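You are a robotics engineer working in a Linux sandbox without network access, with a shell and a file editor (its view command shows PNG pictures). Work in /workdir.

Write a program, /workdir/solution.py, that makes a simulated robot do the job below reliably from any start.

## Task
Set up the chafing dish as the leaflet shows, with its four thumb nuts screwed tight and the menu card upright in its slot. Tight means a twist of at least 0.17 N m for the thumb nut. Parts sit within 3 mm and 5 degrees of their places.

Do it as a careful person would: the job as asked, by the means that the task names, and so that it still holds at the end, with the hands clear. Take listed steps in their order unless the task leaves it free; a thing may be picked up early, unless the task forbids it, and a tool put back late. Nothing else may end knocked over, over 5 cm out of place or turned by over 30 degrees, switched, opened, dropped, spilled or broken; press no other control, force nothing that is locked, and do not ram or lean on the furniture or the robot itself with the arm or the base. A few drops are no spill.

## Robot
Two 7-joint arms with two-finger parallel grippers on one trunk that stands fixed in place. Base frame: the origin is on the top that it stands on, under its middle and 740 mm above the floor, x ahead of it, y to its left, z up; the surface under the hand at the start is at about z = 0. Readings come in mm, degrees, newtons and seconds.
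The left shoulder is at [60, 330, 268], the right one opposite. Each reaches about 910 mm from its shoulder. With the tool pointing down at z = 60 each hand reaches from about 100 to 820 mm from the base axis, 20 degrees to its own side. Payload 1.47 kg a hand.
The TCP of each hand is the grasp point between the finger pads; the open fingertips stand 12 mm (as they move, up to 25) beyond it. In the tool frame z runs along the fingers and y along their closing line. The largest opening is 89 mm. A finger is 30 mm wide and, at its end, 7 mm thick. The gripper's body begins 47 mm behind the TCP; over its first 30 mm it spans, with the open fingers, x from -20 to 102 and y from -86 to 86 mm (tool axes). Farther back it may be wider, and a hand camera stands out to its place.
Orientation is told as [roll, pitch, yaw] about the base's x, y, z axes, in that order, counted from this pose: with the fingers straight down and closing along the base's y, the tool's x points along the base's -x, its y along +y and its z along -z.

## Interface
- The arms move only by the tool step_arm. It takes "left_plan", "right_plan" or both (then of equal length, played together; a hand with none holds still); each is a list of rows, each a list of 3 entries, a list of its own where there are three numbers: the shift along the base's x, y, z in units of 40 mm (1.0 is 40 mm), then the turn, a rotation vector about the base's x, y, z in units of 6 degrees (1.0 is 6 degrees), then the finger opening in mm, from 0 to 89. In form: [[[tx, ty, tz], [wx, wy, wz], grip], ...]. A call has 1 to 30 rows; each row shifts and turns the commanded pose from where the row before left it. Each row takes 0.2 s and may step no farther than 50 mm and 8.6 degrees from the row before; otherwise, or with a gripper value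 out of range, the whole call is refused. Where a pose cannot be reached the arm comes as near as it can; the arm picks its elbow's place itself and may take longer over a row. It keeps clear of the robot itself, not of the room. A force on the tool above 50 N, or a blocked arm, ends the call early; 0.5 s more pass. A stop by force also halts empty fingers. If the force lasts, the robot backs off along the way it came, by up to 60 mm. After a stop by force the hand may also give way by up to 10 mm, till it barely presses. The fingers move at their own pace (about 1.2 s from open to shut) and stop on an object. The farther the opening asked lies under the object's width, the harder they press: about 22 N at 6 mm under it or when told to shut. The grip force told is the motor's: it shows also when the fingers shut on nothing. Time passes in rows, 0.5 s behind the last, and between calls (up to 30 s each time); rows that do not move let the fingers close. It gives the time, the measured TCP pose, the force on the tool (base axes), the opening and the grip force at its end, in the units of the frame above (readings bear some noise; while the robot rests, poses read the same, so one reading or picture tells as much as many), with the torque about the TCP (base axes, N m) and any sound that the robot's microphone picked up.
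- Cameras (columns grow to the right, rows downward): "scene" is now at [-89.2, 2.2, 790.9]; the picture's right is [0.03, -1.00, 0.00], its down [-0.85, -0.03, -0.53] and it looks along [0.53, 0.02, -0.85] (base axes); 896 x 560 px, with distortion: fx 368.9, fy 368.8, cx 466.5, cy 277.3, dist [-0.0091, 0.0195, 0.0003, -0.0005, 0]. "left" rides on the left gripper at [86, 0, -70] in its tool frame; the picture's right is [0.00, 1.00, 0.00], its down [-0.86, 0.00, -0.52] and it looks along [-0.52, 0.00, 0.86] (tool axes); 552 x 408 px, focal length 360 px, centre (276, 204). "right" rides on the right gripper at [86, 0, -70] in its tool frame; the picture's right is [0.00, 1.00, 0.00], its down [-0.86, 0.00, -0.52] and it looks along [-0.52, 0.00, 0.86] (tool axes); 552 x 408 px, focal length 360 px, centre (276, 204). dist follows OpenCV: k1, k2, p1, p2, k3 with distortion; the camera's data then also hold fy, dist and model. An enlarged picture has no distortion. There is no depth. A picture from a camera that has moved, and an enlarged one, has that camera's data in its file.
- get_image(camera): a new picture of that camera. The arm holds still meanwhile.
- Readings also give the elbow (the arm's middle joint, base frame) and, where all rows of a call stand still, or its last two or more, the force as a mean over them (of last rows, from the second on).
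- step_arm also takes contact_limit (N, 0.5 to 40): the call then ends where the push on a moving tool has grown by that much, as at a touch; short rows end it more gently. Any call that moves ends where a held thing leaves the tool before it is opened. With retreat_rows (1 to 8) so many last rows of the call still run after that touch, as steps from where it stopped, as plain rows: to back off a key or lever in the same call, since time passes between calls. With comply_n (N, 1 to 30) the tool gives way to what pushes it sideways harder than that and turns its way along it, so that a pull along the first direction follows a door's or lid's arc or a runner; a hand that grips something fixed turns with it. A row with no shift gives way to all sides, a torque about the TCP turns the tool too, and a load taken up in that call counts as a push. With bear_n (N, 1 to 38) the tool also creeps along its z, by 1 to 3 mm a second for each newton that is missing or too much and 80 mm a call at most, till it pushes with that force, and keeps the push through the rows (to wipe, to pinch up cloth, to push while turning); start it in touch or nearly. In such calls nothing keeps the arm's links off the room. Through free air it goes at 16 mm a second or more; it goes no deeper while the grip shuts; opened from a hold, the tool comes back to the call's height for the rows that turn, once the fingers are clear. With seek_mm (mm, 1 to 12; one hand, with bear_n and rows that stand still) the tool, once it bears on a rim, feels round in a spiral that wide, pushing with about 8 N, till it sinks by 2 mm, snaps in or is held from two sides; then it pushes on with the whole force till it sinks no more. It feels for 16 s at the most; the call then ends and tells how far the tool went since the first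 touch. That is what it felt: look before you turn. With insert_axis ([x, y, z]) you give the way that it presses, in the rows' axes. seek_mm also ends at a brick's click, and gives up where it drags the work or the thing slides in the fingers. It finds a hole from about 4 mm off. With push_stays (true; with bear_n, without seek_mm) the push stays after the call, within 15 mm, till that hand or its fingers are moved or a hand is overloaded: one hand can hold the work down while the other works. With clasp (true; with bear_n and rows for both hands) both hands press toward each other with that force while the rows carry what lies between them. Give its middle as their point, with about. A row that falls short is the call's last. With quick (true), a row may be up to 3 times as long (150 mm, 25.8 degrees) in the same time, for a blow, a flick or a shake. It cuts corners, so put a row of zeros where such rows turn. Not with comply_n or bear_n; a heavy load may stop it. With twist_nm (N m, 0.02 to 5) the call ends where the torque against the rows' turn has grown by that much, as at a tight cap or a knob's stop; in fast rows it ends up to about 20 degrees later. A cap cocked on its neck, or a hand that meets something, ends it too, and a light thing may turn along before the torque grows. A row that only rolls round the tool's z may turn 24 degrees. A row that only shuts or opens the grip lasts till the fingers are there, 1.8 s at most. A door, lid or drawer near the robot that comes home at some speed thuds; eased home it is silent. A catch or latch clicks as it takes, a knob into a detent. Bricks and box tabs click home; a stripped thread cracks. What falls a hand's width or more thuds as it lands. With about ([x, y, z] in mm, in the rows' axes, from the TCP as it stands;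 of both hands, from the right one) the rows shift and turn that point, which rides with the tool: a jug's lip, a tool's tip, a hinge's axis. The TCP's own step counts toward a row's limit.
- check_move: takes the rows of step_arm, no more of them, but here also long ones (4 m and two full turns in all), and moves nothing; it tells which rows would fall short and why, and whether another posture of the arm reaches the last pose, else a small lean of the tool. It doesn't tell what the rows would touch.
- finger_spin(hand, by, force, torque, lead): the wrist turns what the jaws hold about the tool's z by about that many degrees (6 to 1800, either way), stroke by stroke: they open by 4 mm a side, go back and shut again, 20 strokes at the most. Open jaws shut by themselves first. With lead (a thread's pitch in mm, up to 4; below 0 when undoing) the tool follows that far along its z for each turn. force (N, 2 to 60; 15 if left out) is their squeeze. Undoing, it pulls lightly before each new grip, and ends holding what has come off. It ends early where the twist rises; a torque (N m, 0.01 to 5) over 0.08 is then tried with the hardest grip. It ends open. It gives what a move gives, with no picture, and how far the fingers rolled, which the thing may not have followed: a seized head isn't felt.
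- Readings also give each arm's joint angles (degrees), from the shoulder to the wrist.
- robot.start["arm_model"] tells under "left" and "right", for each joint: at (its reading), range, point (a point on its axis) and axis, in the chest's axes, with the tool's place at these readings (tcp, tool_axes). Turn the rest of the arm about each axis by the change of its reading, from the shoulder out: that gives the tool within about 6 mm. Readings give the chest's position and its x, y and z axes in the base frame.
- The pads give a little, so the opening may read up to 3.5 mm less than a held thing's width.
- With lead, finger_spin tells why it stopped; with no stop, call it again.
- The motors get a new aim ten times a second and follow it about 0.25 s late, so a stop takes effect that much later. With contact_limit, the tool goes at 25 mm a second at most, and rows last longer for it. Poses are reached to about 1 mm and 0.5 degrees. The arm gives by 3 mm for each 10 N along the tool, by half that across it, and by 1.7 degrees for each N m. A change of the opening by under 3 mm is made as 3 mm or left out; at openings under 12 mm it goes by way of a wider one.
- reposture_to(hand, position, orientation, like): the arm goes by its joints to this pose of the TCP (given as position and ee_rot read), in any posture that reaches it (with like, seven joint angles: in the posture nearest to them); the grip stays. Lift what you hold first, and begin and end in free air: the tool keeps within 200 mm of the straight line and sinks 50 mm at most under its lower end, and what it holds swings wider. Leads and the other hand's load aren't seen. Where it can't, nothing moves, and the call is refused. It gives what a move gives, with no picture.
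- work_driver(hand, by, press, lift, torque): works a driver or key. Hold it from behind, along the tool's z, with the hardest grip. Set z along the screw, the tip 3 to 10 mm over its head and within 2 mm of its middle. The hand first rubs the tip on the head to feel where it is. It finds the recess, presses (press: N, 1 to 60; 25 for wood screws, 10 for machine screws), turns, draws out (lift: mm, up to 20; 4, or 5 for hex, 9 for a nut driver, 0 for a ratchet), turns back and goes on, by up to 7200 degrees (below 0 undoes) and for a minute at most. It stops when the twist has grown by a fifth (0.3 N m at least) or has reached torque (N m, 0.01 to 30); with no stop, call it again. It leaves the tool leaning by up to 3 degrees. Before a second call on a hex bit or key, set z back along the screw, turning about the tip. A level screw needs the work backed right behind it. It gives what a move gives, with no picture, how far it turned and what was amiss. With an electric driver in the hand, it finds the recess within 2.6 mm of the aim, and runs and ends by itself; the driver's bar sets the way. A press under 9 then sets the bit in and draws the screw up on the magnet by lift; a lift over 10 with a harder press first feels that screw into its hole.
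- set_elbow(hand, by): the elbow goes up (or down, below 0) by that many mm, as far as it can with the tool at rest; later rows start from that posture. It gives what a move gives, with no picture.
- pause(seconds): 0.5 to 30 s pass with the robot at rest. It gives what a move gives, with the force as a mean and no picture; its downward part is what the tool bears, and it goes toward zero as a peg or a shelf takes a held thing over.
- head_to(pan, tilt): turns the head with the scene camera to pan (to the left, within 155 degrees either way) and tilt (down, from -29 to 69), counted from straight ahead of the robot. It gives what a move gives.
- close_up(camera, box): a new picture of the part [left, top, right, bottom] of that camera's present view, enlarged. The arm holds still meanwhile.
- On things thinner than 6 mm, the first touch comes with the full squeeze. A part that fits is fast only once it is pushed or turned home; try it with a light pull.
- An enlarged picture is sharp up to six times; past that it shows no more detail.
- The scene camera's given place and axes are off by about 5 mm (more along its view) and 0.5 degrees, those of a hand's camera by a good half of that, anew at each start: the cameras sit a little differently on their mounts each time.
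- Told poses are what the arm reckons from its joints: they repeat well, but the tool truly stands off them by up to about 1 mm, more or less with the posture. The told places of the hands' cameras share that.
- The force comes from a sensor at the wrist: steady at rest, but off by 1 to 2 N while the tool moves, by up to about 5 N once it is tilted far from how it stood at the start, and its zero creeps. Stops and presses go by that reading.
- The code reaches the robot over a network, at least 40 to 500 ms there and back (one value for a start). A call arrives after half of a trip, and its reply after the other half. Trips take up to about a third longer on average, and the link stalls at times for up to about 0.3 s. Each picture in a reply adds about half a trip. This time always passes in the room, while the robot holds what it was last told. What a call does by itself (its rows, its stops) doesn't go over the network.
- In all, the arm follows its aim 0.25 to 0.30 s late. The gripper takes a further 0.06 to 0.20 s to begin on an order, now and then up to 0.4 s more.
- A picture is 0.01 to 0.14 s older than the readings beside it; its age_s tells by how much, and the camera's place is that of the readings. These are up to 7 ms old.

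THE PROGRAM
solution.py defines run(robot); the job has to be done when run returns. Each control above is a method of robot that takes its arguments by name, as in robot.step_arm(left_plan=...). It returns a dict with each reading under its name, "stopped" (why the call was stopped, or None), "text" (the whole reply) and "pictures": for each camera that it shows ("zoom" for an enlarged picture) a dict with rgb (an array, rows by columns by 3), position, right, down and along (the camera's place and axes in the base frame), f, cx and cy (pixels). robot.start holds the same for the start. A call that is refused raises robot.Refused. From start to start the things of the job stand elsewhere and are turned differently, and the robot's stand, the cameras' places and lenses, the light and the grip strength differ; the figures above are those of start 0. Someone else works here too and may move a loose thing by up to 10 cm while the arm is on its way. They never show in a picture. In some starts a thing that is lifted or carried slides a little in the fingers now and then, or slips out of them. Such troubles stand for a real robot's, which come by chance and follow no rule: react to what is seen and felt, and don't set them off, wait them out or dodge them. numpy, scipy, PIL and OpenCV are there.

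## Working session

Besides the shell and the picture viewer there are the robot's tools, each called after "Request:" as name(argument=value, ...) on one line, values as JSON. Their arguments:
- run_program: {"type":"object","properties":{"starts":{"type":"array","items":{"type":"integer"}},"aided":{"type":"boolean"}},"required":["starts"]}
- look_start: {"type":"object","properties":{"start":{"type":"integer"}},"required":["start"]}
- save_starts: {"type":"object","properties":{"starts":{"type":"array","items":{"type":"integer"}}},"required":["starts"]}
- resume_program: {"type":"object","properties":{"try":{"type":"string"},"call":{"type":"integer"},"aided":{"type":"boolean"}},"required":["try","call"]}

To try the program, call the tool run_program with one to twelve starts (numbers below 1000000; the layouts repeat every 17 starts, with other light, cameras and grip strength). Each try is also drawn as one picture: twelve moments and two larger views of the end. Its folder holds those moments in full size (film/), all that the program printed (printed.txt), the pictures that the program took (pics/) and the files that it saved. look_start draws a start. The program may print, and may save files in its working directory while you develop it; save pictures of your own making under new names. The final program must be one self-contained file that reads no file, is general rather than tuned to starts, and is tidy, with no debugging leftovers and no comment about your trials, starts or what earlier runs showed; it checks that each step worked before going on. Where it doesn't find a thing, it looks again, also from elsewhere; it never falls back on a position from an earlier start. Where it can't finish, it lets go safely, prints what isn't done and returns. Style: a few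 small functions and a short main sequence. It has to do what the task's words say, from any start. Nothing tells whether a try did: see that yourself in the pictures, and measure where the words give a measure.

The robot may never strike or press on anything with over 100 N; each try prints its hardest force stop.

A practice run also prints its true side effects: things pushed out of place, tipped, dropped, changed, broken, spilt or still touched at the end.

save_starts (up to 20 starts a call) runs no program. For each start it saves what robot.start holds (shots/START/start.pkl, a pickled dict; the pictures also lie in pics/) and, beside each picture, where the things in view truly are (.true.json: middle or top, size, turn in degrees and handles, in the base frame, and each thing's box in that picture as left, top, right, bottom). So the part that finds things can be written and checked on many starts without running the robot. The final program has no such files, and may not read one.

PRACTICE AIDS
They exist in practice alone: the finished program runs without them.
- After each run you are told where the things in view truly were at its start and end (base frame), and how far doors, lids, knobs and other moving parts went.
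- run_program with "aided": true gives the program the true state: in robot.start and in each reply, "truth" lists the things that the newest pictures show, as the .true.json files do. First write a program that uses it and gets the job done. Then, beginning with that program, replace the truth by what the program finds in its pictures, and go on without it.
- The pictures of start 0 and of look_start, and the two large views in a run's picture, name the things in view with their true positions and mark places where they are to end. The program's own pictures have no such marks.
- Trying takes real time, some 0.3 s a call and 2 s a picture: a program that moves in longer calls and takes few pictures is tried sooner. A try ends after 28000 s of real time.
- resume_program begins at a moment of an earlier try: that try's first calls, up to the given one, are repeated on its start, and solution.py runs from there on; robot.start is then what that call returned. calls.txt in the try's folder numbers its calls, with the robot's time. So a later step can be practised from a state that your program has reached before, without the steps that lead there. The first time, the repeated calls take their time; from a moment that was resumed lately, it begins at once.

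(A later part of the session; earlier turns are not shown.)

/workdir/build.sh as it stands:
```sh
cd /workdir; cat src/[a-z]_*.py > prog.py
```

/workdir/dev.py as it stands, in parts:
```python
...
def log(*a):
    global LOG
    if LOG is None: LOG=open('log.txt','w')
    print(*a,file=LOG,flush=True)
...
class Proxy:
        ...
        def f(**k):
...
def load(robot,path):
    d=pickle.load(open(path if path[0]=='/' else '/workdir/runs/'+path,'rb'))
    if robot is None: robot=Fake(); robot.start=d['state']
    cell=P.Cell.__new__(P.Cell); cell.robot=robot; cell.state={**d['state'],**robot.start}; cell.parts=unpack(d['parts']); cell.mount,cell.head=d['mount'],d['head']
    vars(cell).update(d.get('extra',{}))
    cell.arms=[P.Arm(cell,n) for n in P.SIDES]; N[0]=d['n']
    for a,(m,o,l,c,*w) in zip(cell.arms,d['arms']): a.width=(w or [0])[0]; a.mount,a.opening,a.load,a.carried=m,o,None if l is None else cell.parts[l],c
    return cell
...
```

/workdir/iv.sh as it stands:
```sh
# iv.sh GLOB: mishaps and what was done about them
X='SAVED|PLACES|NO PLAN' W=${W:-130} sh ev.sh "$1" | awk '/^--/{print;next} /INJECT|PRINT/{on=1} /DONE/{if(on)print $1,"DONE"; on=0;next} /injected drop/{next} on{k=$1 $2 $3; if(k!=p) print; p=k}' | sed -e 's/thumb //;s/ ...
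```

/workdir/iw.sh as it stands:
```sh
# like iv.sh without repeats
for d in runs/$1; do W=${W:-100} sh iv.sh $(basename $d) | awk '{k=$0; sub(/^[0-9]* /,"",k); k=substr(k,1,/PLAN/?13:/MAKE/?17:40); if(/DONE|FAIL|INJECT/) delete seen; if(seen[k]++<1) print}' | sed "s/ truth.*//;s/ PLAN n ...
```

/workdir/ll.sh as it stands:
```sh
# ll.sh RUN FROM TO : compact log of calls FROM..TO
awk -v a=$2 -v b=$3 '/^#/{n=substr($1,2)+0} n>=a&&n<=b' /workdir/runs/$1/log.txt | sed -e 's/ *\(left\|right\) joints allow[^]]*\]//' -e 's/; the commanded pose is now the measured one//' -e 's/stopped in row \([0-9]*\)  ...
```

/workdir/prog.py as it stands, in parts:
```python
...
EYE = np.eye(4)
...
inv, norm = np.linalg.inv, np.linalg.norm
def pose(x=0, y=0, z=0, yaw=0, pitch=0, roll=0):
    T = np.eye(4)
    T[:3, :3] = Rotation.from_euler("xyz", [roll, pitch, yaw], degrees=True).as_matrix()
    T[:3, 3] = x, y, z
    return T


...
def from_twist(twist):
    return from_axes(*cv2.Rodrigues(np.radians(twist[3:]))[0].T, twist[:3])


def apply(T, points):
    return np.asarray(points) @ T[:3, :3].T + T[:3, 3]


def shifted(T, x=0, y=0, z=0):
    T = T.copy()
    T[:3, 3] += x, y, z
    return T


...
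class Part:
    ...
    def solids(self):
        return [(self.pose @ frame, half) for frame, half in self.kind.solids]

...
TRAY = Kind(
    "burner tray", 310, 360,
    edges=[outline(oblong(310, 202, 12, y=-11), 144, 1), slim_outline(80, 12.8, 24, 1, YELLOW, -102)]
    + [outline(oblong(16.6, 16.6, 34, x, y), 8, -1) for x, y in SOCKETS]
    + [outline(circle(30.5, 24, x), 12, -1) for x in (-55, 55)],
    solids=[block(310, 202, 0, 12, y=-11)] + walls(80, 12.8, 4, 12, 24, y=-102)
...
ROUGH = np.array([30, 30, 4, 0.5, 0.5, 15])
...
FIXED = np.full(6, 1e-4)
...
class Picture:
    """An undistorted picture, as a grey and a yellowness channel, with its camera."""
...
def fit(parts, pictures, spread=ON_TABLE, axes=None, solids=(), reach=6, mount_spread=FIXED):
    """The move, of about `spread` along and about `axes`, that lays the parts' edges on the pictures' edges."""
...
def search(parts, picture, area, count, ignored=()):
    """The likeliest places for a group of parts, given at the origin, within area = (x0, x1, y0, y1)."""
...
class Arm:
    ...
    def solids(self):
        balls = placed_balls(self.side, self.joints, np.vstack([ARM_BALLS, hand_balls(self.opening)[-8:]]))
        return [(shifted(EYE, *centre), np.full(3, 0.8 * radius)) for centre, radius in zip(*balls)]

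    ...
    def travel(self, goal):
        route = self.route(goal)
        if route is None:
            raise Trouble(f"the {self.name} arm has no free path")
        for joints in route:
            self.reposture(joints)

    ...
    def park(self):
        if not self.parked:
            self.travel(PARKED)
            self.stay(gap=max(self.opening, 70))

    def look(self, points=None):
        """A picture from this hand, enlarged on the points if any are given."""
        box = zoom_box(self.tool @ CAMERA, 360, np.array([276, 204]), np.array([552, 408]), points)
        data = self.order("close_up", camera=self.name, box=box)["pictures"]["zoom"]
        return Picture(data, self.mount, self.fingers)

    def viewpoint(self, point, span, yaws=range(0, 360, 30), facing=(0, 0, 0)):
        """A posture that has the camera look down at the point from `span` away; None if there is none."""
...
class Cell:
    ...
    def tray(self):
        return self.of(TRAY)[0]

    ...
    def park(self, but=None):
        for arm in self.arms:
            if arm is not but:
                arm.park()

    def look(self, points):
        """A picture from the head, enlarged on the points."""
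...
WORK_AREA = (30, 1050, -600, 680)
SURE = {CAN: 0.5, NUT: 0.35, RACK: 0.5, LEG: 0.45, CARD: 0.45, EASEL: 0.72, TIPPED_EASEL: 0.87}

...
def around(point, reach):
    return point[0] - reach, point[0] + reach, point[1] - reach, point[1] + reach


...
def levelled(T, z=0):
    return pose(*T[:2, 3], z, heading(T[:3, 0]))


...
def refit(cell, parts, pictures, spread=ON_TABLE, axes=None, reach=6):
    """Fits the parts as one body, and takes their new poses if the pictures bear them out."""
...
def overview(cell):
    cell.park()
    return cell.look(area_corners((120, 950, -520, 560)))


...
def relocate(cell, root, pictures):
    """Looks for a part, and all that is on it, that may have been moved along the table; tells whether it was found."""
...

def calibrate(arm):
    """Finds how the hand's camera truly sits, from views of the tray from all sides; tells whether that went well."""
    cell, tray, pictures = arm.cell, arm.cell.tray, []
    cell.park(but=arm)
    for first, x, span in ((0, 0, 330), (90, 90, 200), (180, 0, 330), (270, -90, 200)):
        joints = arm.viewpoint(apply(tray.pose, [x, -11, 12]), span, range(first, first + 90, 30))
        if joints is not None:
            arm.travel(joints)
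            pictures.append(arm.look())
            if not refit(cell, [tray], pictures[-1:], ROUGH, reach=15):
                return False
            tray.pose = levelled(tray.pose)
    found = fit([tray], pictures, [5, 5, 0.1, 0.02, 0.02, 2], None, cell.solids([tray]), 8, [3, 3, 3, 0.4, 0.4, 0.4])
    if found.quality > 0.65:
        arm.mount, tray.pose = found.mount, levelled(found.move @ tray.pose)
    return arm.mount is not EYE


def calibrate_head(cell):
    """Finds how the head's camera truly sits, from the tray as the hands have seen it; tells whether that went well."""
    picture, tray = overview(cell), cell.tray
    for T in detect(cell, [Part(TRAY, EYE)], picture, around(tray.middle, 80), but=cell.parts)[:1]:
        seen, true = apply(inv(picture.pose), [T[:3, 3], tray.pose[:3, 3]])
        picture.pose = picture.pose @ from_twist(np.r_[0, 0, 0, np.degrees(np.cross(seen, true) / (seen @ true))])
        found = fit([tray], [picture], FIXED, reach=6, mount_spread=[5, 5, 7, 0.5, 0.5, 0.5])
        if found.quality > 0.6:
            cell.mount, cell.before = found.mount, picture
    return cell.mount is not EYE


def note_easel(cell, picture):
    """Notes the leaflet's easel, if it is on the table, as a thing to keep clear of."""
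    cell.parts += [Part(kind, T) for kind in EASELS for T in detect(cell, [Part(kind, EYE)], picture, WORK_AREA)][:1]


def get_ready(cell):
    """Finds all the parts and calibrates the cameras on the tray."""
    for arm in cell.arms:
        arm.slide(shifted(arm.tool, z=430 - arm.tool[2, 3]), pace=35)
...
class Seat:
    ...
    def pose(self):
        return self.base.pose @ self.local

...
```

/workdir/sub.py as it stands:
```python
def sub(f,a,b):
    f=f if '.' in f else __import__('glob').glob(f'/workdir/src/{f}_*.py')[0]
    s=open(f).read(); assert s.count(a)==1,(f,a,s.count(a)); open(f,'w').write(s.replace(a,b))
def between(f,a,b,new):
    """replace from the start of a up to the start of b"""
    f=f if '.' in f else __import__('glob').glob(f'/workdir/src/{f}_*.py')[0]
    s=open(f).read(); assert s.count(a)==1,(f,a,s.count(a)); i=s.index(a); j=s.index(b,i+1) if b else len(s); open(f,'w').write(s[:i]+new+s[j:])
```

```bash
cd /workdir; cat dev.py | cut -c1-230 | sed -n 1,175p; grep -n 'fit burner tray [2-4]' runs/044_start213/log.txt | head -3 | cut -c1-200; ls runs/044_start213/o | head -40 | tr '\n' ' '
```

```text
"""dev harness: logging proxy, overlays, state pickles"""
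import sys,time,pickle,os,traceback,importlib
import warnings; warnings.simplefilter("ignore")
import numpy as np, cv2
import prog as P
np.set_printoptions(precision=2,suppress=True,linewidth=200)
LOG=None; N=[0]; TRUTH={}
def log(*a):
    global LOG
    if LOG is None: LOG=open('log.txt','w')
    print(*a,file=LOG,flush=True)
def fmt(T):
    e=P.Rotation.from_matrix(T[:3,:3]).as_euler('xyz',degrees=True)
    return '(%.1f %.1f %.1f|%.1f %.1f %.1f)'%(*T[:3,3],*e)
class Proxy:
    def __init__(s,robot): s.r=robot; s.start=robot.start; s.Refused=robot.Refused; s.t0=time.time(); s.keep(robot.start)
    def keep(s,r):
        for t in r.get('truth') or []:
            if isinstance(t,dict): TRUTH.setdefault('last',[]).append(t)
    def __getattr__(s,name):
        def f(**k):
            N[0]+=1; d={}
            for a,v in k.items():
                if a.endswith('_plan'):
                    v2=np.array([r[0]+r[1] for r in v]).sum(0)*[40,40,40,6,6,6]; d[a[0]]=f'{len(v)}x{v2.round(1)} g{v[-1][2]:.0f}'
                elif a in('like','orientation','position','box'): d[a[:3]]=np.round(v).astype(int).tolist()
                else: d[a]=v
            head=f'#{N[0]} {name} '+' '.join(f'{a}={v}' for a,v in d.items())
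            try: r=getattr(s.r,name)(**k)
            except s.r.Refused as e: log(head,'REFUSED',e); raise
            h=k.get('hand') or ('left' if 'left_plan' in k else 'right' if 'right_plan' in k else None)
            TRUTH['last']=[]; s.keep(r)
            if h:
                extra=[l for l in r['text'].split('\n') if not any(l.startswith(p) for p in('time','left_','right_','chest','head pan','truth'))]
                if 'leant' in r['text']: log('== LEANT',r['text'].split('leant')[1].split('\n')[0])
                log(head,f"\n     t{r.get('time')}/{time.time()-s.t0:.0f}",r.get(h+'_position'),r.get(h+'_ee_rot'),'F',r.get(h+'_force'),'M',r.get(h+'_wrist_torque'),'gap',r.get(h+'_finger_gap'),r.get(h+'_finger_force'),*extra)
            else: log(head)
            return r
        return f
def draw(im,pic,parts,col,solids=()):
    for u,v in pic.edges(parts,solids)[1]:
        if abs(u)<5000 and abs(v)<5000: cv2.circle(im,(int((u-.5)*16),int((v-.5)*16)),14,col,-1,cv2.LINE_AA,4)
_init=P.Picture.__init__
def init(s,data,*a,**k):
    _init(s,data,*a,**k); s.im=data['rgb'][:,:,::-1].copy(); s.n=N[0]; s.args=({k:v for k,v in data.items()},a); s.truth=TRUTH.get('last') or []
P.Picture.__init__=init
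_refit=P.refit; SAVE=[True]
_fit=P.fit; LAST=[None]
def fit(*a,**k):
    LAST[0]=_fit(*a,**k); LAST.append(LAST[0]); return LAST[0]
P.fit=fit
def near(part,truth):
    c=P.apply(P.inv(part.pose),part.corners); c=P.apply(part.pose,(c.min(0)+c.max(0))/2)
    t=[a for a in truth if a.get('name','').endswith(part.kind.name)]
    if not t: return ''
    a=min(t,key=lambda a:P.norm(c-a['centre'])); per=part.kind.period or 1
    return f"err{(c-a['centre']).round(1)} yaw{(P.heading(part.pose[:3,0])-a['yaw']+per/2)%per-per/2:.1f} tilt{a['tilt']}"
def refit(cell,parts,pictures,*a,**k):
    before=[p.moved(P.EYE) for p in parts]; t=time.time()
    if SAVE[0]:
        os.makedirs('o',exist_ok=True)
        if SAVE[0]=='all': pickle.dump(dict(parts=pack(before),others=pack([p for p in cell.parts if p not in parts]),pics=[p.args for p in pictures],a=a,k=k),open(f'o/{N[0]:04d}_{parts[0].kind.name.split()[-1]}.pkl','wb'))
    del LAST[1:]; r=_refit(cell,parts,pictures,*a,**k); f=max(LAST[1:],key=P.QUALITY)
    after=[p.moved(f.move) for p in before]
    log('   fit',parts[0].kind.name,len(parts),'OK' if r else 'FAIL',f'q{f.quality:.2f} n{f.count}',fmt(after[0].pose),'d',after[0].pose[:3,3]-before[0].pose[:3,3],P.turn_between(P.EYE,f.move),near(after[0],pictures[-1].truth),f'{
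    if SAVE[0]:
        for pic in pictures:
            draw(pic.im,pic,after,(0,0,255) if r else (255,0,255),cell.solids(but=parts)); cv2.imwrite(f'o/{pic.n:04d}.jpg',pic.im)
    return r
P.refit=refit
KINDS={k.name:k for k in vars(P).values() if isinstance(k,P.Kind)}
KINDS.update(junk=P.NUT,leaflet=P.EASELS[0],tipped=P.EASELS[1])
def pack(parts): return [dict(vars(p),kind='tipped' if p.kind is P.EASELS[1] else p.kind.name,base=parts.index(p.base) if p.base in parts else None) for p in parts]
def unpack(ps):
    out=[P.Part(KINDS[p['kind']],p['pose']) for p in ps]
    for q,p in zip(out,ps):
        vars(q).update({k:v for k,v in p.items() if k not in('kind','base','seated')})
        if p.get('base') is not None: q.base=out[p['base']]
    return out
def save(cell,name):
    os.makedirs('s',exist_ok=True)
    d=dict(parts=pack(cell.parts),mount=cell.mount,head=cell.head,state={k:v for k,v in cell.state.items() if k not in('pictures','truth')},n=N[0],
      arms=[(a.mount,a.opening,cell.parts.index(a.load) if a.load else None,a.carried,a.width) for a in cell.arms],extra={k:v for k,v in vars(cell).items() if k not in('robot','state','parts','arms','mount','head')})
    pickle.dump(d,open(f's/{name}.pkl','wb')); log('== SAVED',name,'at call',N[0])
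class Fake:
    Refused=Exception
def load(robot,path):
    d=pickle.load(open(path if path[0]=='/' else '/workdir/runs/'+path,'rb'))
    if robot is None: robot=Fake(); robot.start=d['state']
    cell=P.Cell.__new__(P.Cell); cell.robot=robot; cell.state={**d['state'],**robot.start}; cell.parts=unpack(d['parts']); cell.mount,cell.head=d['mount'],d['head']
    vars(cell).update(d.get('extra',{}))
    cell.arms=[P.Arm(cell,n) for n in P.SIDES]; N[0]=d['n']
    for a,(m,o,l,c,*w) in zip(cell.arms,d['arms']): a.width=(w or [0])[0]; a.mount,a.opening,a.load,a.carried=m,o,None if l is None else cell.parts[l],c
    return cell
def guard(fn):
    def run(robot):
        try: fn(Proxy(robot))
        except Exception as e:
            log(traceback.format_exc()); print('EXC',repr(e))
    return run
def resume(robot):
    """loads the saved state whose time is that of robot.start"""
    import glob
    k=os.getcwd().split('_start')[-1].split('_')[0]
    best=None
    for f in sorted(glob.glob(f'/workdir/runs/*_start{k}/s/*.pkl'),reverse=True):
        st=pickle.load(open(f,'rb'))['state']
        e=sum(abs(np.array(st[h+'_joint angles'])-robot.start[h+'_joint angles']).sum() for h in P.SIDES)+abs(st['time']-robot.start['time'])*.2
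        if best is None or e<best[0]: best=e,f
    log('resume',best); return load(robot,best[1])

_plan=P.plan_move
def plan_move(cell,parts,goal,*a,**k):
    t=time.time(); plan=_plan(cell,parts,goal,*a,**k)
    if plan: log('== PLAN',plan.part.kind.name,plan.arm.name,round(plan.cost),fmt(plan.hold.grasp@P.DOWN),plan.joints.round(),round(time.time()-t,1))
    else: log('== NO PLAN',parts[0].kind.name,fmt(goal),round(time.time()-t,1))
    return plan
P.plan_move=plan_move
_detect=P.detect
def detect(cell,group,picture,area,*a,**k):
    t=time.time(); r=_detect(cell,group,picture,area,*a,**k)
    log('   detect',group[0].kind.name,np.round(area),[fmt(T) for T in r[:4]],f'{time.time()-t:.1f}s')
    if SAVE[0]:
        os.makedirs('o',exist_ok=True)
        for T in r: draw(picture.im,picture,[p.moved(T) for p in group],(0,255,0))
        cv2.imwrite(f'o/{picture.n:04d}.jpg',picture.im)
        if SAVE[0]=='all': pickle.dump(dict(parts=pack(group),others=pack(cell.parts),pics=[picture.args],a=(area,*a),k=k),open(f'o/{picture.n:04d}_detect.pkl','wb'))
    return r
P.detect=detect

def _print(*a): log('== PRINT',*a)
SKIP=[]; DROP={}; RNG=[None]
def short(kind): return kind.name.split()[-1]
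def job(cell,until=None):
    RNG[0]=np.random.default_rng(int(abs(sum(cell.state['left_joint angles']))*1000+time.time())%99999); skipped=[]; last=None
    while True:
        seat=next((s for s in P.open_seats(cell) if short(s.kind) not in SKIP and not any(k is s.kind and P.distance(T,s.pose)<9 for k,T in skipped)),None)
        if not seat or seat.kind is until: break
        if seat.kind is not last: P.clear_hands(cell); save(cell,short(seat.kind)); last=seat.kind
        try: P.fill(cell,seat); log('== DONE',seat.kind.name,'call',N[0],'t',cell.state['time'])
        except P.Trouble as e:
            log('== FAILED',e); print('FAILED',e); save(cell,'failed')
            if not DROP or short(seat.kind) not in('can','nut','lid','card'): break
            P.clear_hands(cell); skipped.append((seat.kind,seat.pose))
            bad=[p for p in cell.of(seat.kind) if p.lost] or P.loose_parts(cell,seat.kind)[:1]
            for p in bad:
                p.lost=False; p.kind=P.Kind('junk',p.kind.size,0,p.kind.edges,p.kind.solids,p.kind.hulls); KINDS['junk']=p.kind
    P.clear_hands(cell)
def full(until=None):
    @guard
    def run(robot):
        P.print=_print; SAVE[0]='all'; cell=P.Cell(robot); P.get_ready(cell); save(cell,"ready"); P.persist(cell,P.set_tray); job(cell,until)
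    return run
def resumed(until=None):
    @guard
    def run(robot):
        P.print=_print; SAVE[0]='all'; job(resume(robot),until)
    return run

_carry=P.carry; DROPPED=[]
def carry(arm,goal,rise):
    """lets go of the load somewhere on its way, to practise recovery"""
    part=arm.load
    if part not in DROPPED and P.distance(part.pose,goal)>120:
        DROPPED.append(part)
        if RNG[0].random()<DROP.get(short(part.kind),0):
            path=[arm.joints]+arm.route(P.way_over(arm,goal,rise)[1])
            dense=np.vstack([np.linspace(a,b,int(abs(a-b)[:6].max()/1.5)+2) for a,b in zip(path,path[1:])]); i=RNG[0].integers(len(dense))
            if i>2: arm.travel(dense[i])
            d=(P.link_frames(arm.side,dense[min(i+5,len(dense)-1)])[7]-arm.tool)[:3,3]/4/40
            arm.cell.call('step_arm',**{arm.name+'_plan':[[d.tolist(),[0,0,0],min(89,arm.width+14)]]*4})
            arm.cell.call('step_arm',**{arm.name+'_plan':[[[0,0,0],[0,0,0],0]]}); part.pose=arm.tool@arm.carried
            log('== INJECT',part.kind.name,fmt(part.pose)); raise P.Trouble('injected drop')
    return _carry(arm,goal,rise)
P.carry=carry
193:   fit burner tray 2 FAIL q0.43 n122 (519.4 -107.8 0.0|-0.0 -0.0 127.9) d [0.08 0.43 0.  ] [-0.    0.    0.11] err[0.1 1.  0. ] yaw-0.1 tilt0 0.0s
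194:   fit burner tray 2 OK q0.46 n122 (519.5 -107.6 0.0|0.0 -0.0 128.0) d [0.14 0.58 0.  ] [-0.    0.    0.25] err[0.1 1.2 0. ] yaw0.0 tilt0 0.0s
201:   fit burner tray 2 OK q0.56 n72 (519.0 -108.1 0.0|0.0 -0.0 127.9) d [-0.48 -0.47  0.  ] [ 0.   -0.   -0.16] err[-0.3  0.7  0. ] yaw-0.1 tilt0 0.0s
0011.jpg 0011_detect.pkl 0012.jpg 0012_detect.pkl 0013.jpg 0013_nut.pkl 0014.jpg 0014_nut.pkl 0015.jpg 0015_nut.pkl 0016.jpg 0016_nut.pkl 0018.jpg 0018_tray.pkl 0020.jpg 0020_tray.pkl 0023.jpg 0023_tray.pkl 0025.jpg 0025_tray.pkl 0031.jpg 0031_tray.pkl 0033.jpg 0033_tray.pkl 0035.jpg 0035_tray.pkl 0038.jpg 0038_tray.pkl 0041.jpg 0041_detect.pkl 0042.jpg 0042_detect.pkl 0043.jpg 0043_nut.pkl 0044.jpg 0044_nut.pkl 0045.jpg 0045_nut.pkl 0046.jpg 0046_nut.pkl 
```

```bash
cd /workdir; cp -r src src_ctx14; cat > cal.py <<'E'
"""offline: calibration with extra camera errors"""
import sys,glob,pickle
from rcd import *
dev.SAVE[0]=False; dev.log=lambda *a:None
rng=np.random.default_rng(1); K=float(sys.argv[1]); REP=int(sys.argv[2])
def bent(args,E,mount=EYE):
    p=Picture(args[0],EYE,*args[1][1:]); p.told=p.told@E; p.pose=p.told@mount; return p
for run in sorted(glob.glob('runs/044_start*')):
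    if not os.path.exists(run+'/s/ready.pkl'): continue
    cell=dev.load(None,os.path.abspath(run+'/s/ready.pkl')); true=cell.tray.pose.copy(); cell.park=lambda **k:None
    fs=[f for f in sorted(glob.glob(run+'/o/*_tray.pkl')) if int(f[-13:-9])<dev.N[0]]
    recs=[pickle.load(open(f,'rb')) for f in fs]; out=[]
    calls={int(l.split()[0][1:]):l.split()[2] for l in open(run+'/log.txt') if l[0]=='#'}
    for arm in cell.arms:
        mine=[r['pics'][0] for f,r in zip(fs,recs) if calls[int(f[-13:-9])]=='camera='+arm.name]; good=arm.mount
        for _ in range(REP):
            E=good@from_twist(K*rng.normal(size=6)*[2,2,3.5,.28,.28,.28]); pics=[bent(a,E) for a in mine]
            arm.viewpoint=lambda *a:1 if pics else None; arm.travel=lambda j:0; arm.look=lambda:pics.pop(0); arm.mount=EYE
            cell.tray.pose=shifted(true,*K*rng.normal(size=2)*7)
            ok=calibrate(arm); e=inv(good)@E@arm.mount
            out.append('%.1f'%norm(apply(e,[0,0,130])-[0,0,130]) if ok else 'FAIL%d'%len(pics))
    cell.tray.pose=true; good=cell.mount; args=cell.before.args; out.append('|')
    for _ in range(REP//2):
        E=good@from_twist(K*rng.normal(size=6)*[4,4,7,.5,.5,.5]); P.overview=lambda c:bent(args,E); cell.mount=EYE
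        ok=calibrate_head(cell); e=inv(good)@E@cell.mount; q=apply(inv(Picture(args[0]).told@good),true[:3,3]+[0,0,130])
        out.append('%.1f'%norm((apply(e,q)-q)[:2]) if ok else 'FAIL')
    print(run[-3:],*out,flush=True)
E
export OMP_NUM_THREADS=1; time python cal.py 2 4
```

```text
212 0.3 0.1 FAIL3 FAIL3 FAIL0 0.2 FAIL3 0.1 | 0.1 FAIL
213 FAIL3 0.3 FAIL3 FAIL3 0.1 FAIL3 FAIL0 0.1 | 0.8 0.1
214 FAIL7 FAIL7 FAIL7 FAIL7 FAIL3 FAIL3 FAIL3 0.1 | 0.3 0.4
215 FAIL0 FAIL3 FAIL0 0.1 0.2 0.4 0.1 FAIL3 | 0.4 0.3
217 FAIL3 FAIL3 0.5 0.4 FAIL3 FAIL3 0.7 FAIL3 | FAIL FAIL
218 FAIL3 0.1 FAIL3 FAIL3 0.4 0.2 0.4 0.2 | 0.7 0.3
220 FAIL3 0.0 0.0 FAIL3 0.2 FAIL0 0.4 FAIL3 | FAIL 0.3
221 0.5 0.4 0.2 FAIL3 FAIL3 FAIL0 FAIL3 FAIL3 | FAIL 0.9
222 0.3 0.4 FAIL3 FAIL0 FAIL3 FAIL0 FAIL0 FAIL3 | 0.8 0.4
223 0.4 FAIL3 FAIL0 1.0 0.8 0.6 FAIL3 0.4 | FAIL 0.4
224 FAIL3 FAIL0 0.4 FAIL0 FAIL0 0.2 0.2 0.1 | 0.2 FAIL
real	0m41.716s
user	0m40.869s
sys	0m0.622s
```

```bash
cd /workdir; cat > /tmp/e.py <<'E'
from sub import *
between('f','def calibrate(arm):','def note_easel','''def calibrate(arm):
    """Finds how the hand's camera truly sits, from views of the tray from all sides; tells whether that went well."""
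    cell, tray, pictures, seen = arm.cell, arm.cell.tray, [], []
    cell.park(but=arm)
    for first, x, span in ((0, 0, 330), (90, 90, 200), (180, 0, 330), (270, -90, 200)):
        joints = arm.viewpoint(apply(tray.pose, [x, -11, 12]), span, range(first, first + 90, 30))
        if joints is not None:
            arm.travel(joints)
            pictures.append(arm.look())
            if not (refit(cell, [tray], pictures[-1:], ROUGH, reach=15) or not seen and relocate(cell, tray, pictures)):
                return False
            seen.append(tray.pose)
            tray.pose = levelled(np.mean(seen, axis=0))
    if len(seen) < 2:
        return False
    for reach in (16, 6):
        found = fit([tray], pictures, [5, 5, 0.1, 0.02, 0.02, 2], None, cell.solids([tray]), reach, HAND_PLAY)
        tray.pose = levelled(found.move @ tray.pose)
    if found.quality > 0.65:
        arm.mount = found.mount
    return arm.mount is not EYE


def calibrate_head(cell):
    """Finds how the head's camera truly sits, from the tray as the hands have seen it; tells whether that went well."""
    picture, tray = overview(cell), cell.tray
    for T in search([Part(TRAY, EYE)], picture, around(tray.middle, 80), 3):
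        seen, true = apply(inv(picture.told), [Part(TRAY, T).middle, tray.middle])
        picture.pose = picture.told @ from_twist(np.r_[0, 0, 0, np.degrees(np.cross(seen, true) / (seen @ true))])
        for reach in (12, 5):
            found = fit([tray], [picture], FIXED, reach=reach, mount_spread=HEAD_PLAY)
        if found.quality > 0.6:
            cell.mount, cell.before = found.mount, picture
            return True
    return False


''')
sub('f','''SURE = {''','''HAND_PLAY, HEAD_PLAY = [3, 3, 3, 0.4, 0.4, 0.4], [5, 5, 7, 0.5, 0.5, 0.5]   # of the cameras on their mounts
SURE = {''')
E
cat sub.py; PYTHONPATH=. python /tmp/e.py; sh build.sh; grep -n -c 'def note_easel' prog.py; export OMP_NUM_THREADS=1; (python cal.py 2 4 > /tmp/a.txt &  python cal.py 3 4 > /tmp/b.txt; wait); cat /tmp/a.txt /tmp/b.txt
```

```text
def sub(f,a,b):
    f=f if '.' in f else __import__('glob').glob(f'/workdir/src/{f}_*.py')[0]
    s=open(f).read(); assert s.count(a)==1,(f,a,s.count(a)); open(f,'w').write(s.replace(a,b))
def between(f,a,b,new):
    """replace from the start of a up to the start of b"""
    f=f if '.' in f else __import__('glob').glob(f'/workdir/src/{f}_*.py')[0]
    s=open(f).read(); assert s.count(a)==1,(f,a,s.count(a)); i=s.index(a); j=s.index(b,i+1) if b else len(s); open(f,'w').write(s[:i]+new+s[j:])
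1
212 0.2 0.1 0.1 0.2 0.1 0.0 0.1 0.0 | 0.1 0.1
213 0.2 0.2 0.2 0.2 0.1 0.1 0.1 0.1 | 0.4 0.1
214 FAIL4 FAIL4 FAIL4 FAIL4 0.2 0.0 0.3 0.1 | 0.3 0.4
215 0.1 0.1 0.1 0.1 0.0 0.2 0.1 0.1 | 0.2 0.1
217 0.2 0.2 0.3 0.2 0.7 0.6 0.7 0.5 | 0.5 0.6
218 0.2 0.1 0.1 0.2 0.3 0.2 0.3 0.1 | 0.1 0.3
220 0.0 0.0 0.0 0.0 0.1 0.1 0.1 0.1 | 0.1 0.2
221 0.2 0.1 0.1 0.1 0.1 0.3 0.0 0.2 | 0.4 0.5
222 0.1 0.1 0.1 0.1 0.1 0.1 0.0 0.2 | 0.8 0.5
223 0.2 0.1 0.1 0.2 0.2 0.1 0.3 0.1 | 0.2 0.1
224 0.2 0.1 0.2 0.3 0.4 0.1 0.2 0.1 | 0.3 0.7
212 FAIL1 0.1 0.1 FAIL1 FAIL0 0.0 FAIL0 0.0 | 0.1 0.1
213 0.2 0.2 0.2 0.3 0.1 0.1 FAIL1 0.1 | 1.2 0.2
214 FAIL5 FAIL4 FAIL4 FAIL5 0.3 FAIL2 0.4 0.1 | 0.4 0.4
215 0.1 0.1 FAIL1 0.1 0.0 0.2 0.1 FAIL1 | 0.4 0.3
217 0.3 FAIL1 0.4 0.3 0.7 0.5 FAIL2 0.5 | 0.6 0.9
218 0.2 0.1 0.1 0.2 0.3 0.2 0.3 0.1 | 0.5 0.3
220 0.1 0.0 FAIL1 FAIL1 0.1 FAIL1 0.2 FAIL1 | 0.2 0.3
221 0.2 0.2 0.0 0.1 0.2 0.4 0.0 FAIL2 | 0.7 0.7
222 0.1 0.1 0.1 FAIL1 0.1 0.1 FAIL1 0.3 | 0.9 0.5
223 0.2 0.1 FAIL3 0.4 0.4 0.1 0.4 0.1 | 0.3 0.2
224 0.2 FAIL1 0.2 FAIL1 FAIL1 FAIL3 0.2 0.1 | 0.3 1.0
```

```bash
cd /workdir; V=xxxx sh iw.sh '044*' | tr ';' '\n' | grep -i 'card\|--' | tr '\n' ';' | cut -c1-900; echo; python ac2.py '044*' | cut -c1-200; W=170 sh ll.sh 044_start224 600 634; W=170 sh ll.sh 044_start222 203 210
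```

```text
-- 044_start212;-- 044_start213;-- 044_start214;-- 044_start215;-- 044_start216;-- 044_start217;-- 044_start218;-- 044_start220;-- 044_start221;-- 044_start222;-- 044_start223;-- 044_start224;893 menu card has slipped;906 MAKE menu card [581 74 10] 3 q0.75 [548.9 71.5 34.1] lean16;906 PLAN menu card left 36 (-2 0 73.1|0 12 180) [ 36 10 0 118 -22 42 11];

frame 11 both/hand/head/hand+tray mean [[0.4, 0.4], [-0.2, 0.2], [0.1, 0.1], [-0.5, 0.3]] rms [0.68 0.43 0.63 0.6 ]
#600 rep right [53 7 -60 122 8 55 -57]  -> t1600.5 [527.0 -377.2 172.3] [0.0 -0.1 -134.7] F [0.1 0.3 0.1] gap 70.0 0.1
#601 r=1x[0 0 0 0 0 0] g70  -> t1601.3 [527.4 -377.6 172.5] [0.0 -0.1 -134.9] F [0.0 0.0 0.2] gap 70.0 0.1
#602 pic right
 fit water pan 1 OK q0.85 n107 (608.7 -458.0 0.0|0.0 0.0 135.1) d [-0.18 0.5 0. ] [-0. 0. -0.07] err[1.7 1. 0. ] yaw0.1 tilt0
#603 r=4x[ -1. 1.4 -67.9 0.1 -0.1 0. ] g18  -> t1602.9 [527.1 -376.2 104.5] [0.2 0.0 -134.8] F [0.1 0.3 0.1] gap 18.3 0.1
#604 pic right
 fit water pan 1 OK q0.87 n50 (608.7 -458.5 0.0|0.0 0.0 135.2) d [ 0.05 -0.5 -0. ] [-0. -0. 0.02] err[1.7 0.5 0. ] yaw0.2 tilt0
#605 r=2x[ -0.6 -0.5 -31.9 0.1 0.1 -0. ] g18 contact_limit=6  -> t1604.9 [526.0 -376.7 72.7] [-0.2 0.3 -134.8] F [0.2 0.5 0.4] gap 18.3 0.1
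#606 r=1x[0 0 0 0 0 0] g10  -> t1605.9 [526.0 -376.7 72.7] [-0.2 0.3 -134.8] F [0.1 0.4 -0.1] gap 10.4 0.0
#607 r=4x[ 0. 0. -5. 0. 0. 0.] g10 contact_limit=3  -> t1607.2 [526.3 -376.9 71.2] [-0.2 0.3 -134.8] F [0.2 0.4 0.6] gap 10.4 0.0 STOP4 touch; the commanded pose now lies
#608 r=1x[0 0 0 0 0 0] g0  -> t1608.6 [526.1 -376.9 71.0] [-0.2 0.3 -134.9] F [-0.4 0.5 0.4] gap 4.1 23.8
#609 pic right
 fit water pan 1 OK q0.81 n28 (609.1 -458.9 0.0|-0.0 0.0 135.2) d [ 0.52 -0.43 0.02] [-0.01 -0.01 0.05] err[1.1 0.1 0. ] yaw0.2 tilt0
#610 r=9x[ 0. 0. 105. 0. 0. 0.] g0 contact_limit=30  -> t1614.4 [526.6 -376.4 176.6] [-0.5 0.2 -134.8] F [0.1 0.5 -4.4] gap 4.1 23.8
#611 r=6x[0 0 0 0 0 0] g0  -> t1618.5 [526.5 -376.4 176.5] [-0.5 0.2 -134.8] F [0.1 0.3 -4.0] gap 4.1 24.4
== PRINT Trying again: the right arm has no free path
#612 r=15x[ 0. 0. 114. 0. 0. 0.] g0  -> t1622.1 [526.4 -376.8 289.9] [-0.2 0.0 -134.9] F [-0.1 -0.1 -4.4] gap 4.1 24.5
#613 rep right [51 -6 -56 109 -3 76 -49]  -> t1623.3 [512.6 -376.3 298.9] [-2.6 0.8 -134.8] F [0.0 0.3 -4.2] gap 4.1 23.8
#614 rep right [37 -11 0 116 0 75 -5]  -> t1625.2 [398.1 -74.6 308.0] [-0.4 0.5 -137.7] F [0.2 0.3 -4.1] gap 4.3 23.9
#615 rep right [37 -8 0 116 0 72 -5]  -> t1626.9 [409.2 -65.9 290.3] [-0.1 0.3 -138.2] F [0.2 0.3 -3.8] gap 4.1 23.7
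#616 pic right
 fit burner tray 12 OK q0.64 n141 (487.3 -151.8 -0.0|0.0 -0.0 132.2) d [-0.41 0.41 0. ] [-0. -0. 0.08] err[ 0.4 -0.4 -0. ] yaw0.2 tilt0
#617 pic right
#618 pic scene
 load water pan OK q0.89 n35 q0.97 n97 (486.4 -151.2 214.6|-0.0 -1.4 131.9) d [-1. 1.4 -4.9] [ 1.1 1. -0. ] err[ 1. 0.2 -1.4] yaw-0.1 tilt1 vs1
#619 r=4x[ -0.8 0.3 -75.3 -1. -0.9 0.3] g0 contact_limit=8  -> t1631.2 [408.2 -65.8 214.9] [0.9 0.3 -137.6] F [-0.3 0.1 -4.4] gap 4.1 23.8
#620 pic right
 fit burner tray 12 OK q0.70 n86 (487.6 -151.9 -0.0|0.0 -0.0 132.3) d [ 0.33 -0.08 -0. ] [-0. -0. 0.08] err[ 0.7 -0.5 -0. ] yaw0.3 tilt0
#621 pic right
#622 pic scene
 load water pan OK q0.84 n35 q0.92 n83 (487.2 -151.7 144.2|-0.2 -0.1 132.5) d [ 0. -0.4 3. ] [-0.1 -0.3 0. ] err[1.1 0.2 1.2] yaw0.5 tilt0 vs0
#623 r=1x[ 0.8 0.4 -15.3 -0.2 0.1 -0.2] g0 contact_limit=8  -> t1633.1 [409.6 -65.2 199.1] [1.2 0.1 -137.6] F [-0.1 -0.1 -3.8] gap 4.1 23.8
#624 r=1x[-0.4 -0. 0. -0. -0. -0.1] g0  -> t1633.9 [409.6 -65.2 199.6] [1.2 0.1 -137.6] F [-0.1 0.0 -3.8] gap 4.1 23.7
#625 r=1x[-0.6 -0.2 0. 0. 0. 0. ] g0  -> t1634.7 [408.2 -65.2 199.3] [1.2 0.1 -137.6] F [-0.3 0.2 -4.0] gap 4.1 23.9
#626 r=19x[ 0. 0. -54.2 0. 0. 0. ] g0 contact_limit=6  -> t1639.2 [408.5 -65.4 152.1] [1.2 0.3 -138.1] F [-0.2 -0.2 -2.4] gap 4.1 24.5 STOP19 touch; the commanded pose no
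#627 r=1x[0 0 0 0 0 0] g13  -> t1640.3 [408.4 -65.9 152.3] [1.3 0.0 -138.1] F [0.0 0.2 -0.1] gap 12.7 0.1
#628 r=4x[-0.4 0.4 25. 0. 0. 0. ] g13  -> t1641.8 [408.1 -65.5 177.6] [1.3 0.0 -138.1] F [0.2 0.2 -0.1] gap 12.7 0.1
#629 r=4x[ 0. 0. 75. 0. 0. 0.] g50  -> t1643.2 [407.9 -64.9 252.0] [1.3 0.1 -138.1] F [0.3 -0.1 0.3] gap 50.0 0.0
#630 rep right [44 -13 -20 119 -3 57 -5]  -> t1645.4 [502.0 -143.7 321.1] [0.0 16.2 -149.8] F [0.2 0.2 0.6] gap 50.0 0.1
#631 pic right
 fit burner tray 12 OK q0.64 n382 (488.8 -152.0 -0.0|0.0 -0.0 132.3) d [ 1.23 -0.1 0. ] [ 0. -0. 0.02] err[ 2. -0.5 -0. ] yaw0.3 tilt0
#632 pic scene
 fit water pan 1 OK q0.86 n392 (487.0 -151.6 81.1|0.2 -0.1 132.2) d [-0.66 0.28 0.09] [-0.05 0.18 -0.06] err[1.1 0.5 0.1] yaw0.2 tilt0
 fit water pan 1 OK q0.74 n180 (487.0 -151.5 81.0|-0.0 -0.0 132.2) d [ 0.03 0.12 -0. ] [ 0. -0. -0.01] err[ 1. 0.5 -0. ] yaw0.2 tilt0
 fit pan frame 5 OK q0.58 n309 (488.9 -152.0 112.0|0.0 -0.0 132.2) d [ 0.05 -0.02 0. ] [-0. -0. -0.06] err[ 1.9 0. -0. ] yaw0.2 tilt0
 fit burner tray 3 OK q0.96 n73 (488.5 -151.4 -0.0|0.0 -0.0 132.4) d [-0.34 0.55 0. ] [ 0. -0. 0.1] err[ 1.6 0. -0. ] yaw0.4 tilt0
== PLAN water pan right 9 (116.0 0.0 72.6|0.0 0.0 90.0) [ 37. -7. 0. 120. 0. 67. -5.] 0.1
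#633 rep right [44 -13 -20 120 -3 57 -5]  -> t1648.0 [501.0 -143.7 322.2] [0.0 16.2 -149.8] F [0.4 0.0 0.8] gap 50.0 0.0
#634 pic right
 fit water pan 1 OK q0.78 n180 (486.9 -151.3 81.0|-0.0 -0.0 132.2) d [-0.12 0.12 0. ] [ 0. -0. 0.02] err[ 0.9 0.7 -0. ] yaw0.2 tilt0
#203 pic left
 fit leg 1 OK q0.90 n68 (730.2 13.0 5.0|-0.0 -0.0 94.5) d [-0.2 0.02 0. ] [ 0. -0. 0.49] err[ 0.2 -0. -0.5] yaw-0.5 tilt0
#204 l=4x[ 0.2 -0.6 -66.9 -0.1 0.3 0.5] g30 contact_limit=6  -> t320.9 [726.7 11.9 97.8] [-0.1 23.8 -175.6] F [0.1 -0.9 -0.6] gap 30.0 0.1
#205 l=1x[0 0 0 0 0 0] g0  -> t322.4 [726.8 12.0 98.1] [-0.1 23.8 -175.6] F [0.2 -0.6 -0.4] gap 16.0 27.8
#206 pic left
 fit leg 1 OK q0.91 n65 (729.8 12.3 5.0|-0.0 -0.4 94.8) d [-0.47 -0.02 0. ] [0.4 0.03 0.35] err[-0.2 -0.2 -0.5] yaw-0.2 tilt1
#207 l=3x[ 0. 0. 35. 0. 0. 0.] g0 contact_limit=30  -> t324.5 [726.0 12.3 133.8] [-0.1 23.8 -175.5] F [0.4 -0.4 -0.9] gap 16.0 28.0
#208 rep left [29 42 -2 74 -18 45 44]  -> t325.9 [723.6 17.7 164.2] [-0.1 24.2 -174.6] F [0.4 -0.7 -0.4] gap 0.0 21.5 stopped (left hand): the held thing left the tool
#209 l=6x[0 0 0 0 0 0] g0  -> t327.8 [723.5 17.8 163.9] [-0.1 24.2 -174.6] F [0.2 -0.3 -0.5] gap 0.0 21.4
== PRINT Trying again: the leg has slipped
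#210 l=1x[0 0 0 0 0 0] g9  -> t328.8 [723.6 17.8 163.9] [-0.1 24.2 -174.6] F [0.4 -0.2 -0.5] gap 9.9 0.1
```

```bash
cd /workdir; cat build.sh; cat src/a_geometry.py src/d_reach.py; awk 'length>120{print FILENAME":"FNR": "length}' src/*.py; python -m pyflakes prog.py 2>&1 | head
```

```text
cd /workdir; cat src/[a-z]_*.py > prog.py
"""Sets up the chafing dish in the leaflet's order.

Parts are found by fitting their edges in the pictures, carried along paths that are checked against
a model of the table, set down by touch and then looked at again. Units: mm, degrees, newtons.
"""
from contextlib import suppress
from dataclasses import dataclass, field, replace
from itertools import product
from operator import attrgetter, itemgetter

import cv2
import numpy as np
from scipy.ndimage import gaussian_filter1d
from scipy.spatial.transform import Rotation


class Trouble(Exception):
    """A step didn't work out."""


class Refusal(Trouble):
    """The robot refused a call."""


# ---------------------------------------------------------------- poses

EYE = np.eye(4)
DOWN = np.diag([-1.0, 1, -1, 1])
CORNERS = list(product((-1, 1), (-1, 1)))
inv, norm = np.linalg.inv, np.linalg.norm


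def pose(x=0, y=0, z=0, yaw=0, pitch=0, roll=0):
    T = np.eye(4)
    T[:3, :3] = Rotation.from_euler("xyz", [roll, pitch, yaw], degrees=True).as_matrix()
    T[:3, 3] = x, y, z
    return T


def from_axes(x, y, z, origin):
    T = np.eye(4)
    T[:3] = np.transpose([x, y, z, origin])
    return T


def from_twist(twist):
    return from_axes(*cv2.Rodrigues(np.radians(twist[3:]))[0].T, twist[:3])


def apply(T, points):
    return np.asarray(points) @ T[:3, :3].T + T[:3, 3]


def shifted(T, x=0, y=0, z=0):
    T = T.copy()
    T[:3, 3] += x, y, z
    return T


def turn_between(A, B):
    """The rotation vector, in base axes, that turns pose A into pose B."""
    return np.degrees(cv2.Rodrigues(B[:3, :3] @ A[:3, :3].T)[0].ravel())


def distance(A, B):
    return norm(A[:3, 3] - B[:3, 3])


def heading(vector):
    return np.degrees(np.arctan2(vector[1], vector[0]))


def lean(T):
    return np.degrees(np.arccos(np.clip(T[2, 2], -1, 1)))


# ---------------------------------------------------------------- the arms' shape and reach

SIDES = {"left": -1, "right": 1}
CAMERA = from_axes([0, 1, 0], [-0.8563, 0, -0.5165], [-0.5165, 0, 0.8563], [86, 0, -70])
LINKS = np.array([[0, 0, 0], [0, 0, 293], [52.5, 0, 0], [-77.5, 0, 342.5], [0, 0, 0], [-76, 0, 97], [0, 0, 150]])
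LIMITS = np.array([[-150, -100, -150, 38, -150, 8, -166], [150, 110, 150, 170, 150, 170, 166]])
TOOL = 7
ARM_BALLS = np.array(                               # link, place in the link's frame, radius
    [[1, 0, y, z, radius] for y, radius in ((0, 60), (38, 64), (72, 68)) for z in (0, 35, 70, 100)]
    + [[1, 0, 0, z, 55] for z in range(140, 300, 40)]
    + [[3, 0, y, 0, 62] for y in (-40, 40)]
    + [[3, -77.5, 0, z, 58] for z in range(20, 340, 50)]
    + [[5, 0, y, 0, 55] for y in (-35, 35)]
    + [[5, -76, 0, z, 55] for z in (0, 45, 90)])
FURNITURE = [block(3000, 3000, -50, 0), block(70, 60, 0, 900, x=-10), block(90, 50, 230, 310, x=15)]
FURNITURE += [block(120, 120, 0, 155, 60, 330 * side) for side in (-1, 1)]


def link_frames(side, joints):
    """The frame of each joint, then that of the tool."""
    T, frames = shifted(EYE, 60, -330 * side, 268), []
    for i, angle in enumerate(np.radians(joints)):
        c, s, turn = np.cos(angle), np.sin(angle), np.eye(4)
        turn[:3, :3] = [[c, 0, s], [0, 1, 0], [-s, 0, c]] if i % 2 else [[c, -s * side, 0], [s * side, c, 0], [0, 0, 1]]
        frames.append(T @ turn)
        T = shifted(frames[-1], *frames[-1][:3, :3] @ LINKS[i])
    return np.array(frames + [T @ np.diag([-1.0, -1, 1, 1])])


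def solve_joints(side, T, swivel, guess=None):
    """The joint angles for tool pose T with the third joint at `swivel`; None if out of reach."""
    wrist = apply(T, [0, 0, -247]) - [60, -330 * side, 268]
    if norm(wrist) > 725:
        return None
    roll = side * (180 - (heading(-T[:3, 0]) - heading(wrist)) % 360)
    joints = np.array([side * heading(wrist) - 0.8 * swivel, 10, swivel, 100, 0, 70, roll] if guess is None else guess)
    free = [0, 1, 3, 4, 5, 6]
    for _ in range(30):
        frames = link_frames(side, joints)
        miss = np.r_[T[:3, 3] - frames[TOOL, :3, 3], 200 * np.radians(turn_between(frames[TOOL], T))]
        if abs(miss).max() < 0.05:
            if guess is None:
                joints[6] = (joints[6] + 180) % 360 - 180
            return joints if ((joints > LIMITS[0]) & (joints < LIMITS[1])).all() else None
        axes = np.array([frames[i, :3, 1] if i % 2 else side * frames[i, :3, 2] for i in free])
        J = np.vstack([np.cross(axes, frames[TOOL, :3, 3] - frames[free, :3, 3]).T, 200 * axes.T])
        step = np.degrees(np.linalg.solve(J.T @ J + 4 * np.eye(6), J.T @ miss))
        joints[free] += step * min(1, 25 / abs(step).max())
    return None


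def raised(joints, angle):
    """The posture with the whole arm swung up about the shoulder."""
    return joints + angle * np.array([0, -1, 0, 0, 0, 1, 0])


def postures_along(path, strides):
    """Postures along a path, its first left out, no farther apart than these turns of the joints."""
    return [joints for a, b in zip(path, path[1:]) if abs(a - b).max() > 0.3
            for joints in np.linspace(a, b, int((abs(a - b) / strides).max()) + 2)[1:]]


def backed(T, height):
    """Tool pose T drawn back by `height`, as straight up as the fingers can go along what they straddle."""
    up = np.array([0, 0, 1.0]) - T[2, 1] * T[:3, 1]
    return shifted(T, *up * height / norm(up))


def finger_solids(T, gap):
    tip, half = fingertip(gap), gap / 2
    return [block(width, thick, foot, top, y=s * (half + aside), frame=T) for s in (-1, 1)
            for width, thick, aside, foot, top in ((31, 8, 4, tip - 12, tip + 1), (33, 15, 7.5, -40, tip - 9),
                                                   (40, 50, 27, -60, tip - 36))]


def hand_balls(gap):
    tip, half = fingertip(gap), gap / 2
    finger = ([[x, half + 3.5, tip - z, 3.5] for x in (-11.5, -6, 0, 6, 11.5) for z in (3.5, 9)]
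              + [[x, half + 6.5, tip - z, 6.5] for x in (-8.5, 0, 8.5) for z in (16, 24, 32)]
              + [[x, y, -55, 9] for x, y in ((-12, 22), (20, 22), (28, 6))]
              + [[-46, 9, z, 12] for z in (-87, -105)]
              + [[x, half + 18, tip - 44, 11] for x in (-6, 6)]
              + [[0, 37 + 0.74 * half, -43, 17], [0, 28, -72, 25], [0, 15, -105, 37], [0, 12, -145, 42]])
    balls = np.vstack([finger, np.multiply(finger, [1, -1, 1, 1]), [[84, 0, -78, 25], [50, 0, -100, 22]]])
    return np.c_[np.full(len(balls), TOOL), balls]


def points_in(solids):
    return np.vstack([apply(frame, list(product(*[np.linspace(-h, h, int(h // 14) + 2) for h in half])))
                      for frame, half in solids])


def load_balls(kind, carried):
    """Points all over a part that rides with the tool, and where they would be if it sagged."""
    points = points_in(Part(kind, carried).solids)
    sagged = points + np.outer(abs(points[:, 1]), [0, 0, kind.droop / kind.size])
    return np.array([[TOOL, *point, 0] for point in np.unique(np.r_[points, sagged], axis=0)])


def placed_balls(side, joints, balls):
    frames = link_frames(side, joints)
    frames[:TOOL, :, 1] *= side
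    frames = frames[balls[:, 0].astype(int)]
    return np.einsum("nij,nj->ni", frames[:, :3, :3], balls[:, 1:4]) + frames[:, :3, 3], balls[:, 4]


class Room:
    """Boxes to keep clear of."""

    def __init__(self, solids):
        self.frames, self.half = np.array([s[0] for s in solids]), np.array([s[1] for s in solids])

    def clearance(self, centres, radii=0):
        local = (centres[None] - self.frames[:, None, :3, 3]) @ self.frames[:, :3, :3]
        outside = np.maximum(abs(local) - self.half[:, None], 0)
        return (np.sqrt(np.einsum("ijk,ijk->ij", outside, outside).min(0)) - radii).min()


def gap_between(these, those):
    return min(Room(those).clearance(points_in(these)), Room(these).clearance(points_in(those)))


src/b_parts.py:158: 122
src/b_parts.py:282: 121
src/c_vision.py:171: 122
src/c_vision.py:235: 121
src/e_robot.py:70: 121
src/f_finding.py:160: 123
src/f_finding.py:253: 121
src/f_finding.py:261: 126
src/g_handling.py:211: 122
src/g_handling.py:224: 121
src/h_steps.py:136: 121
python3.13: No module named pyflakes
```

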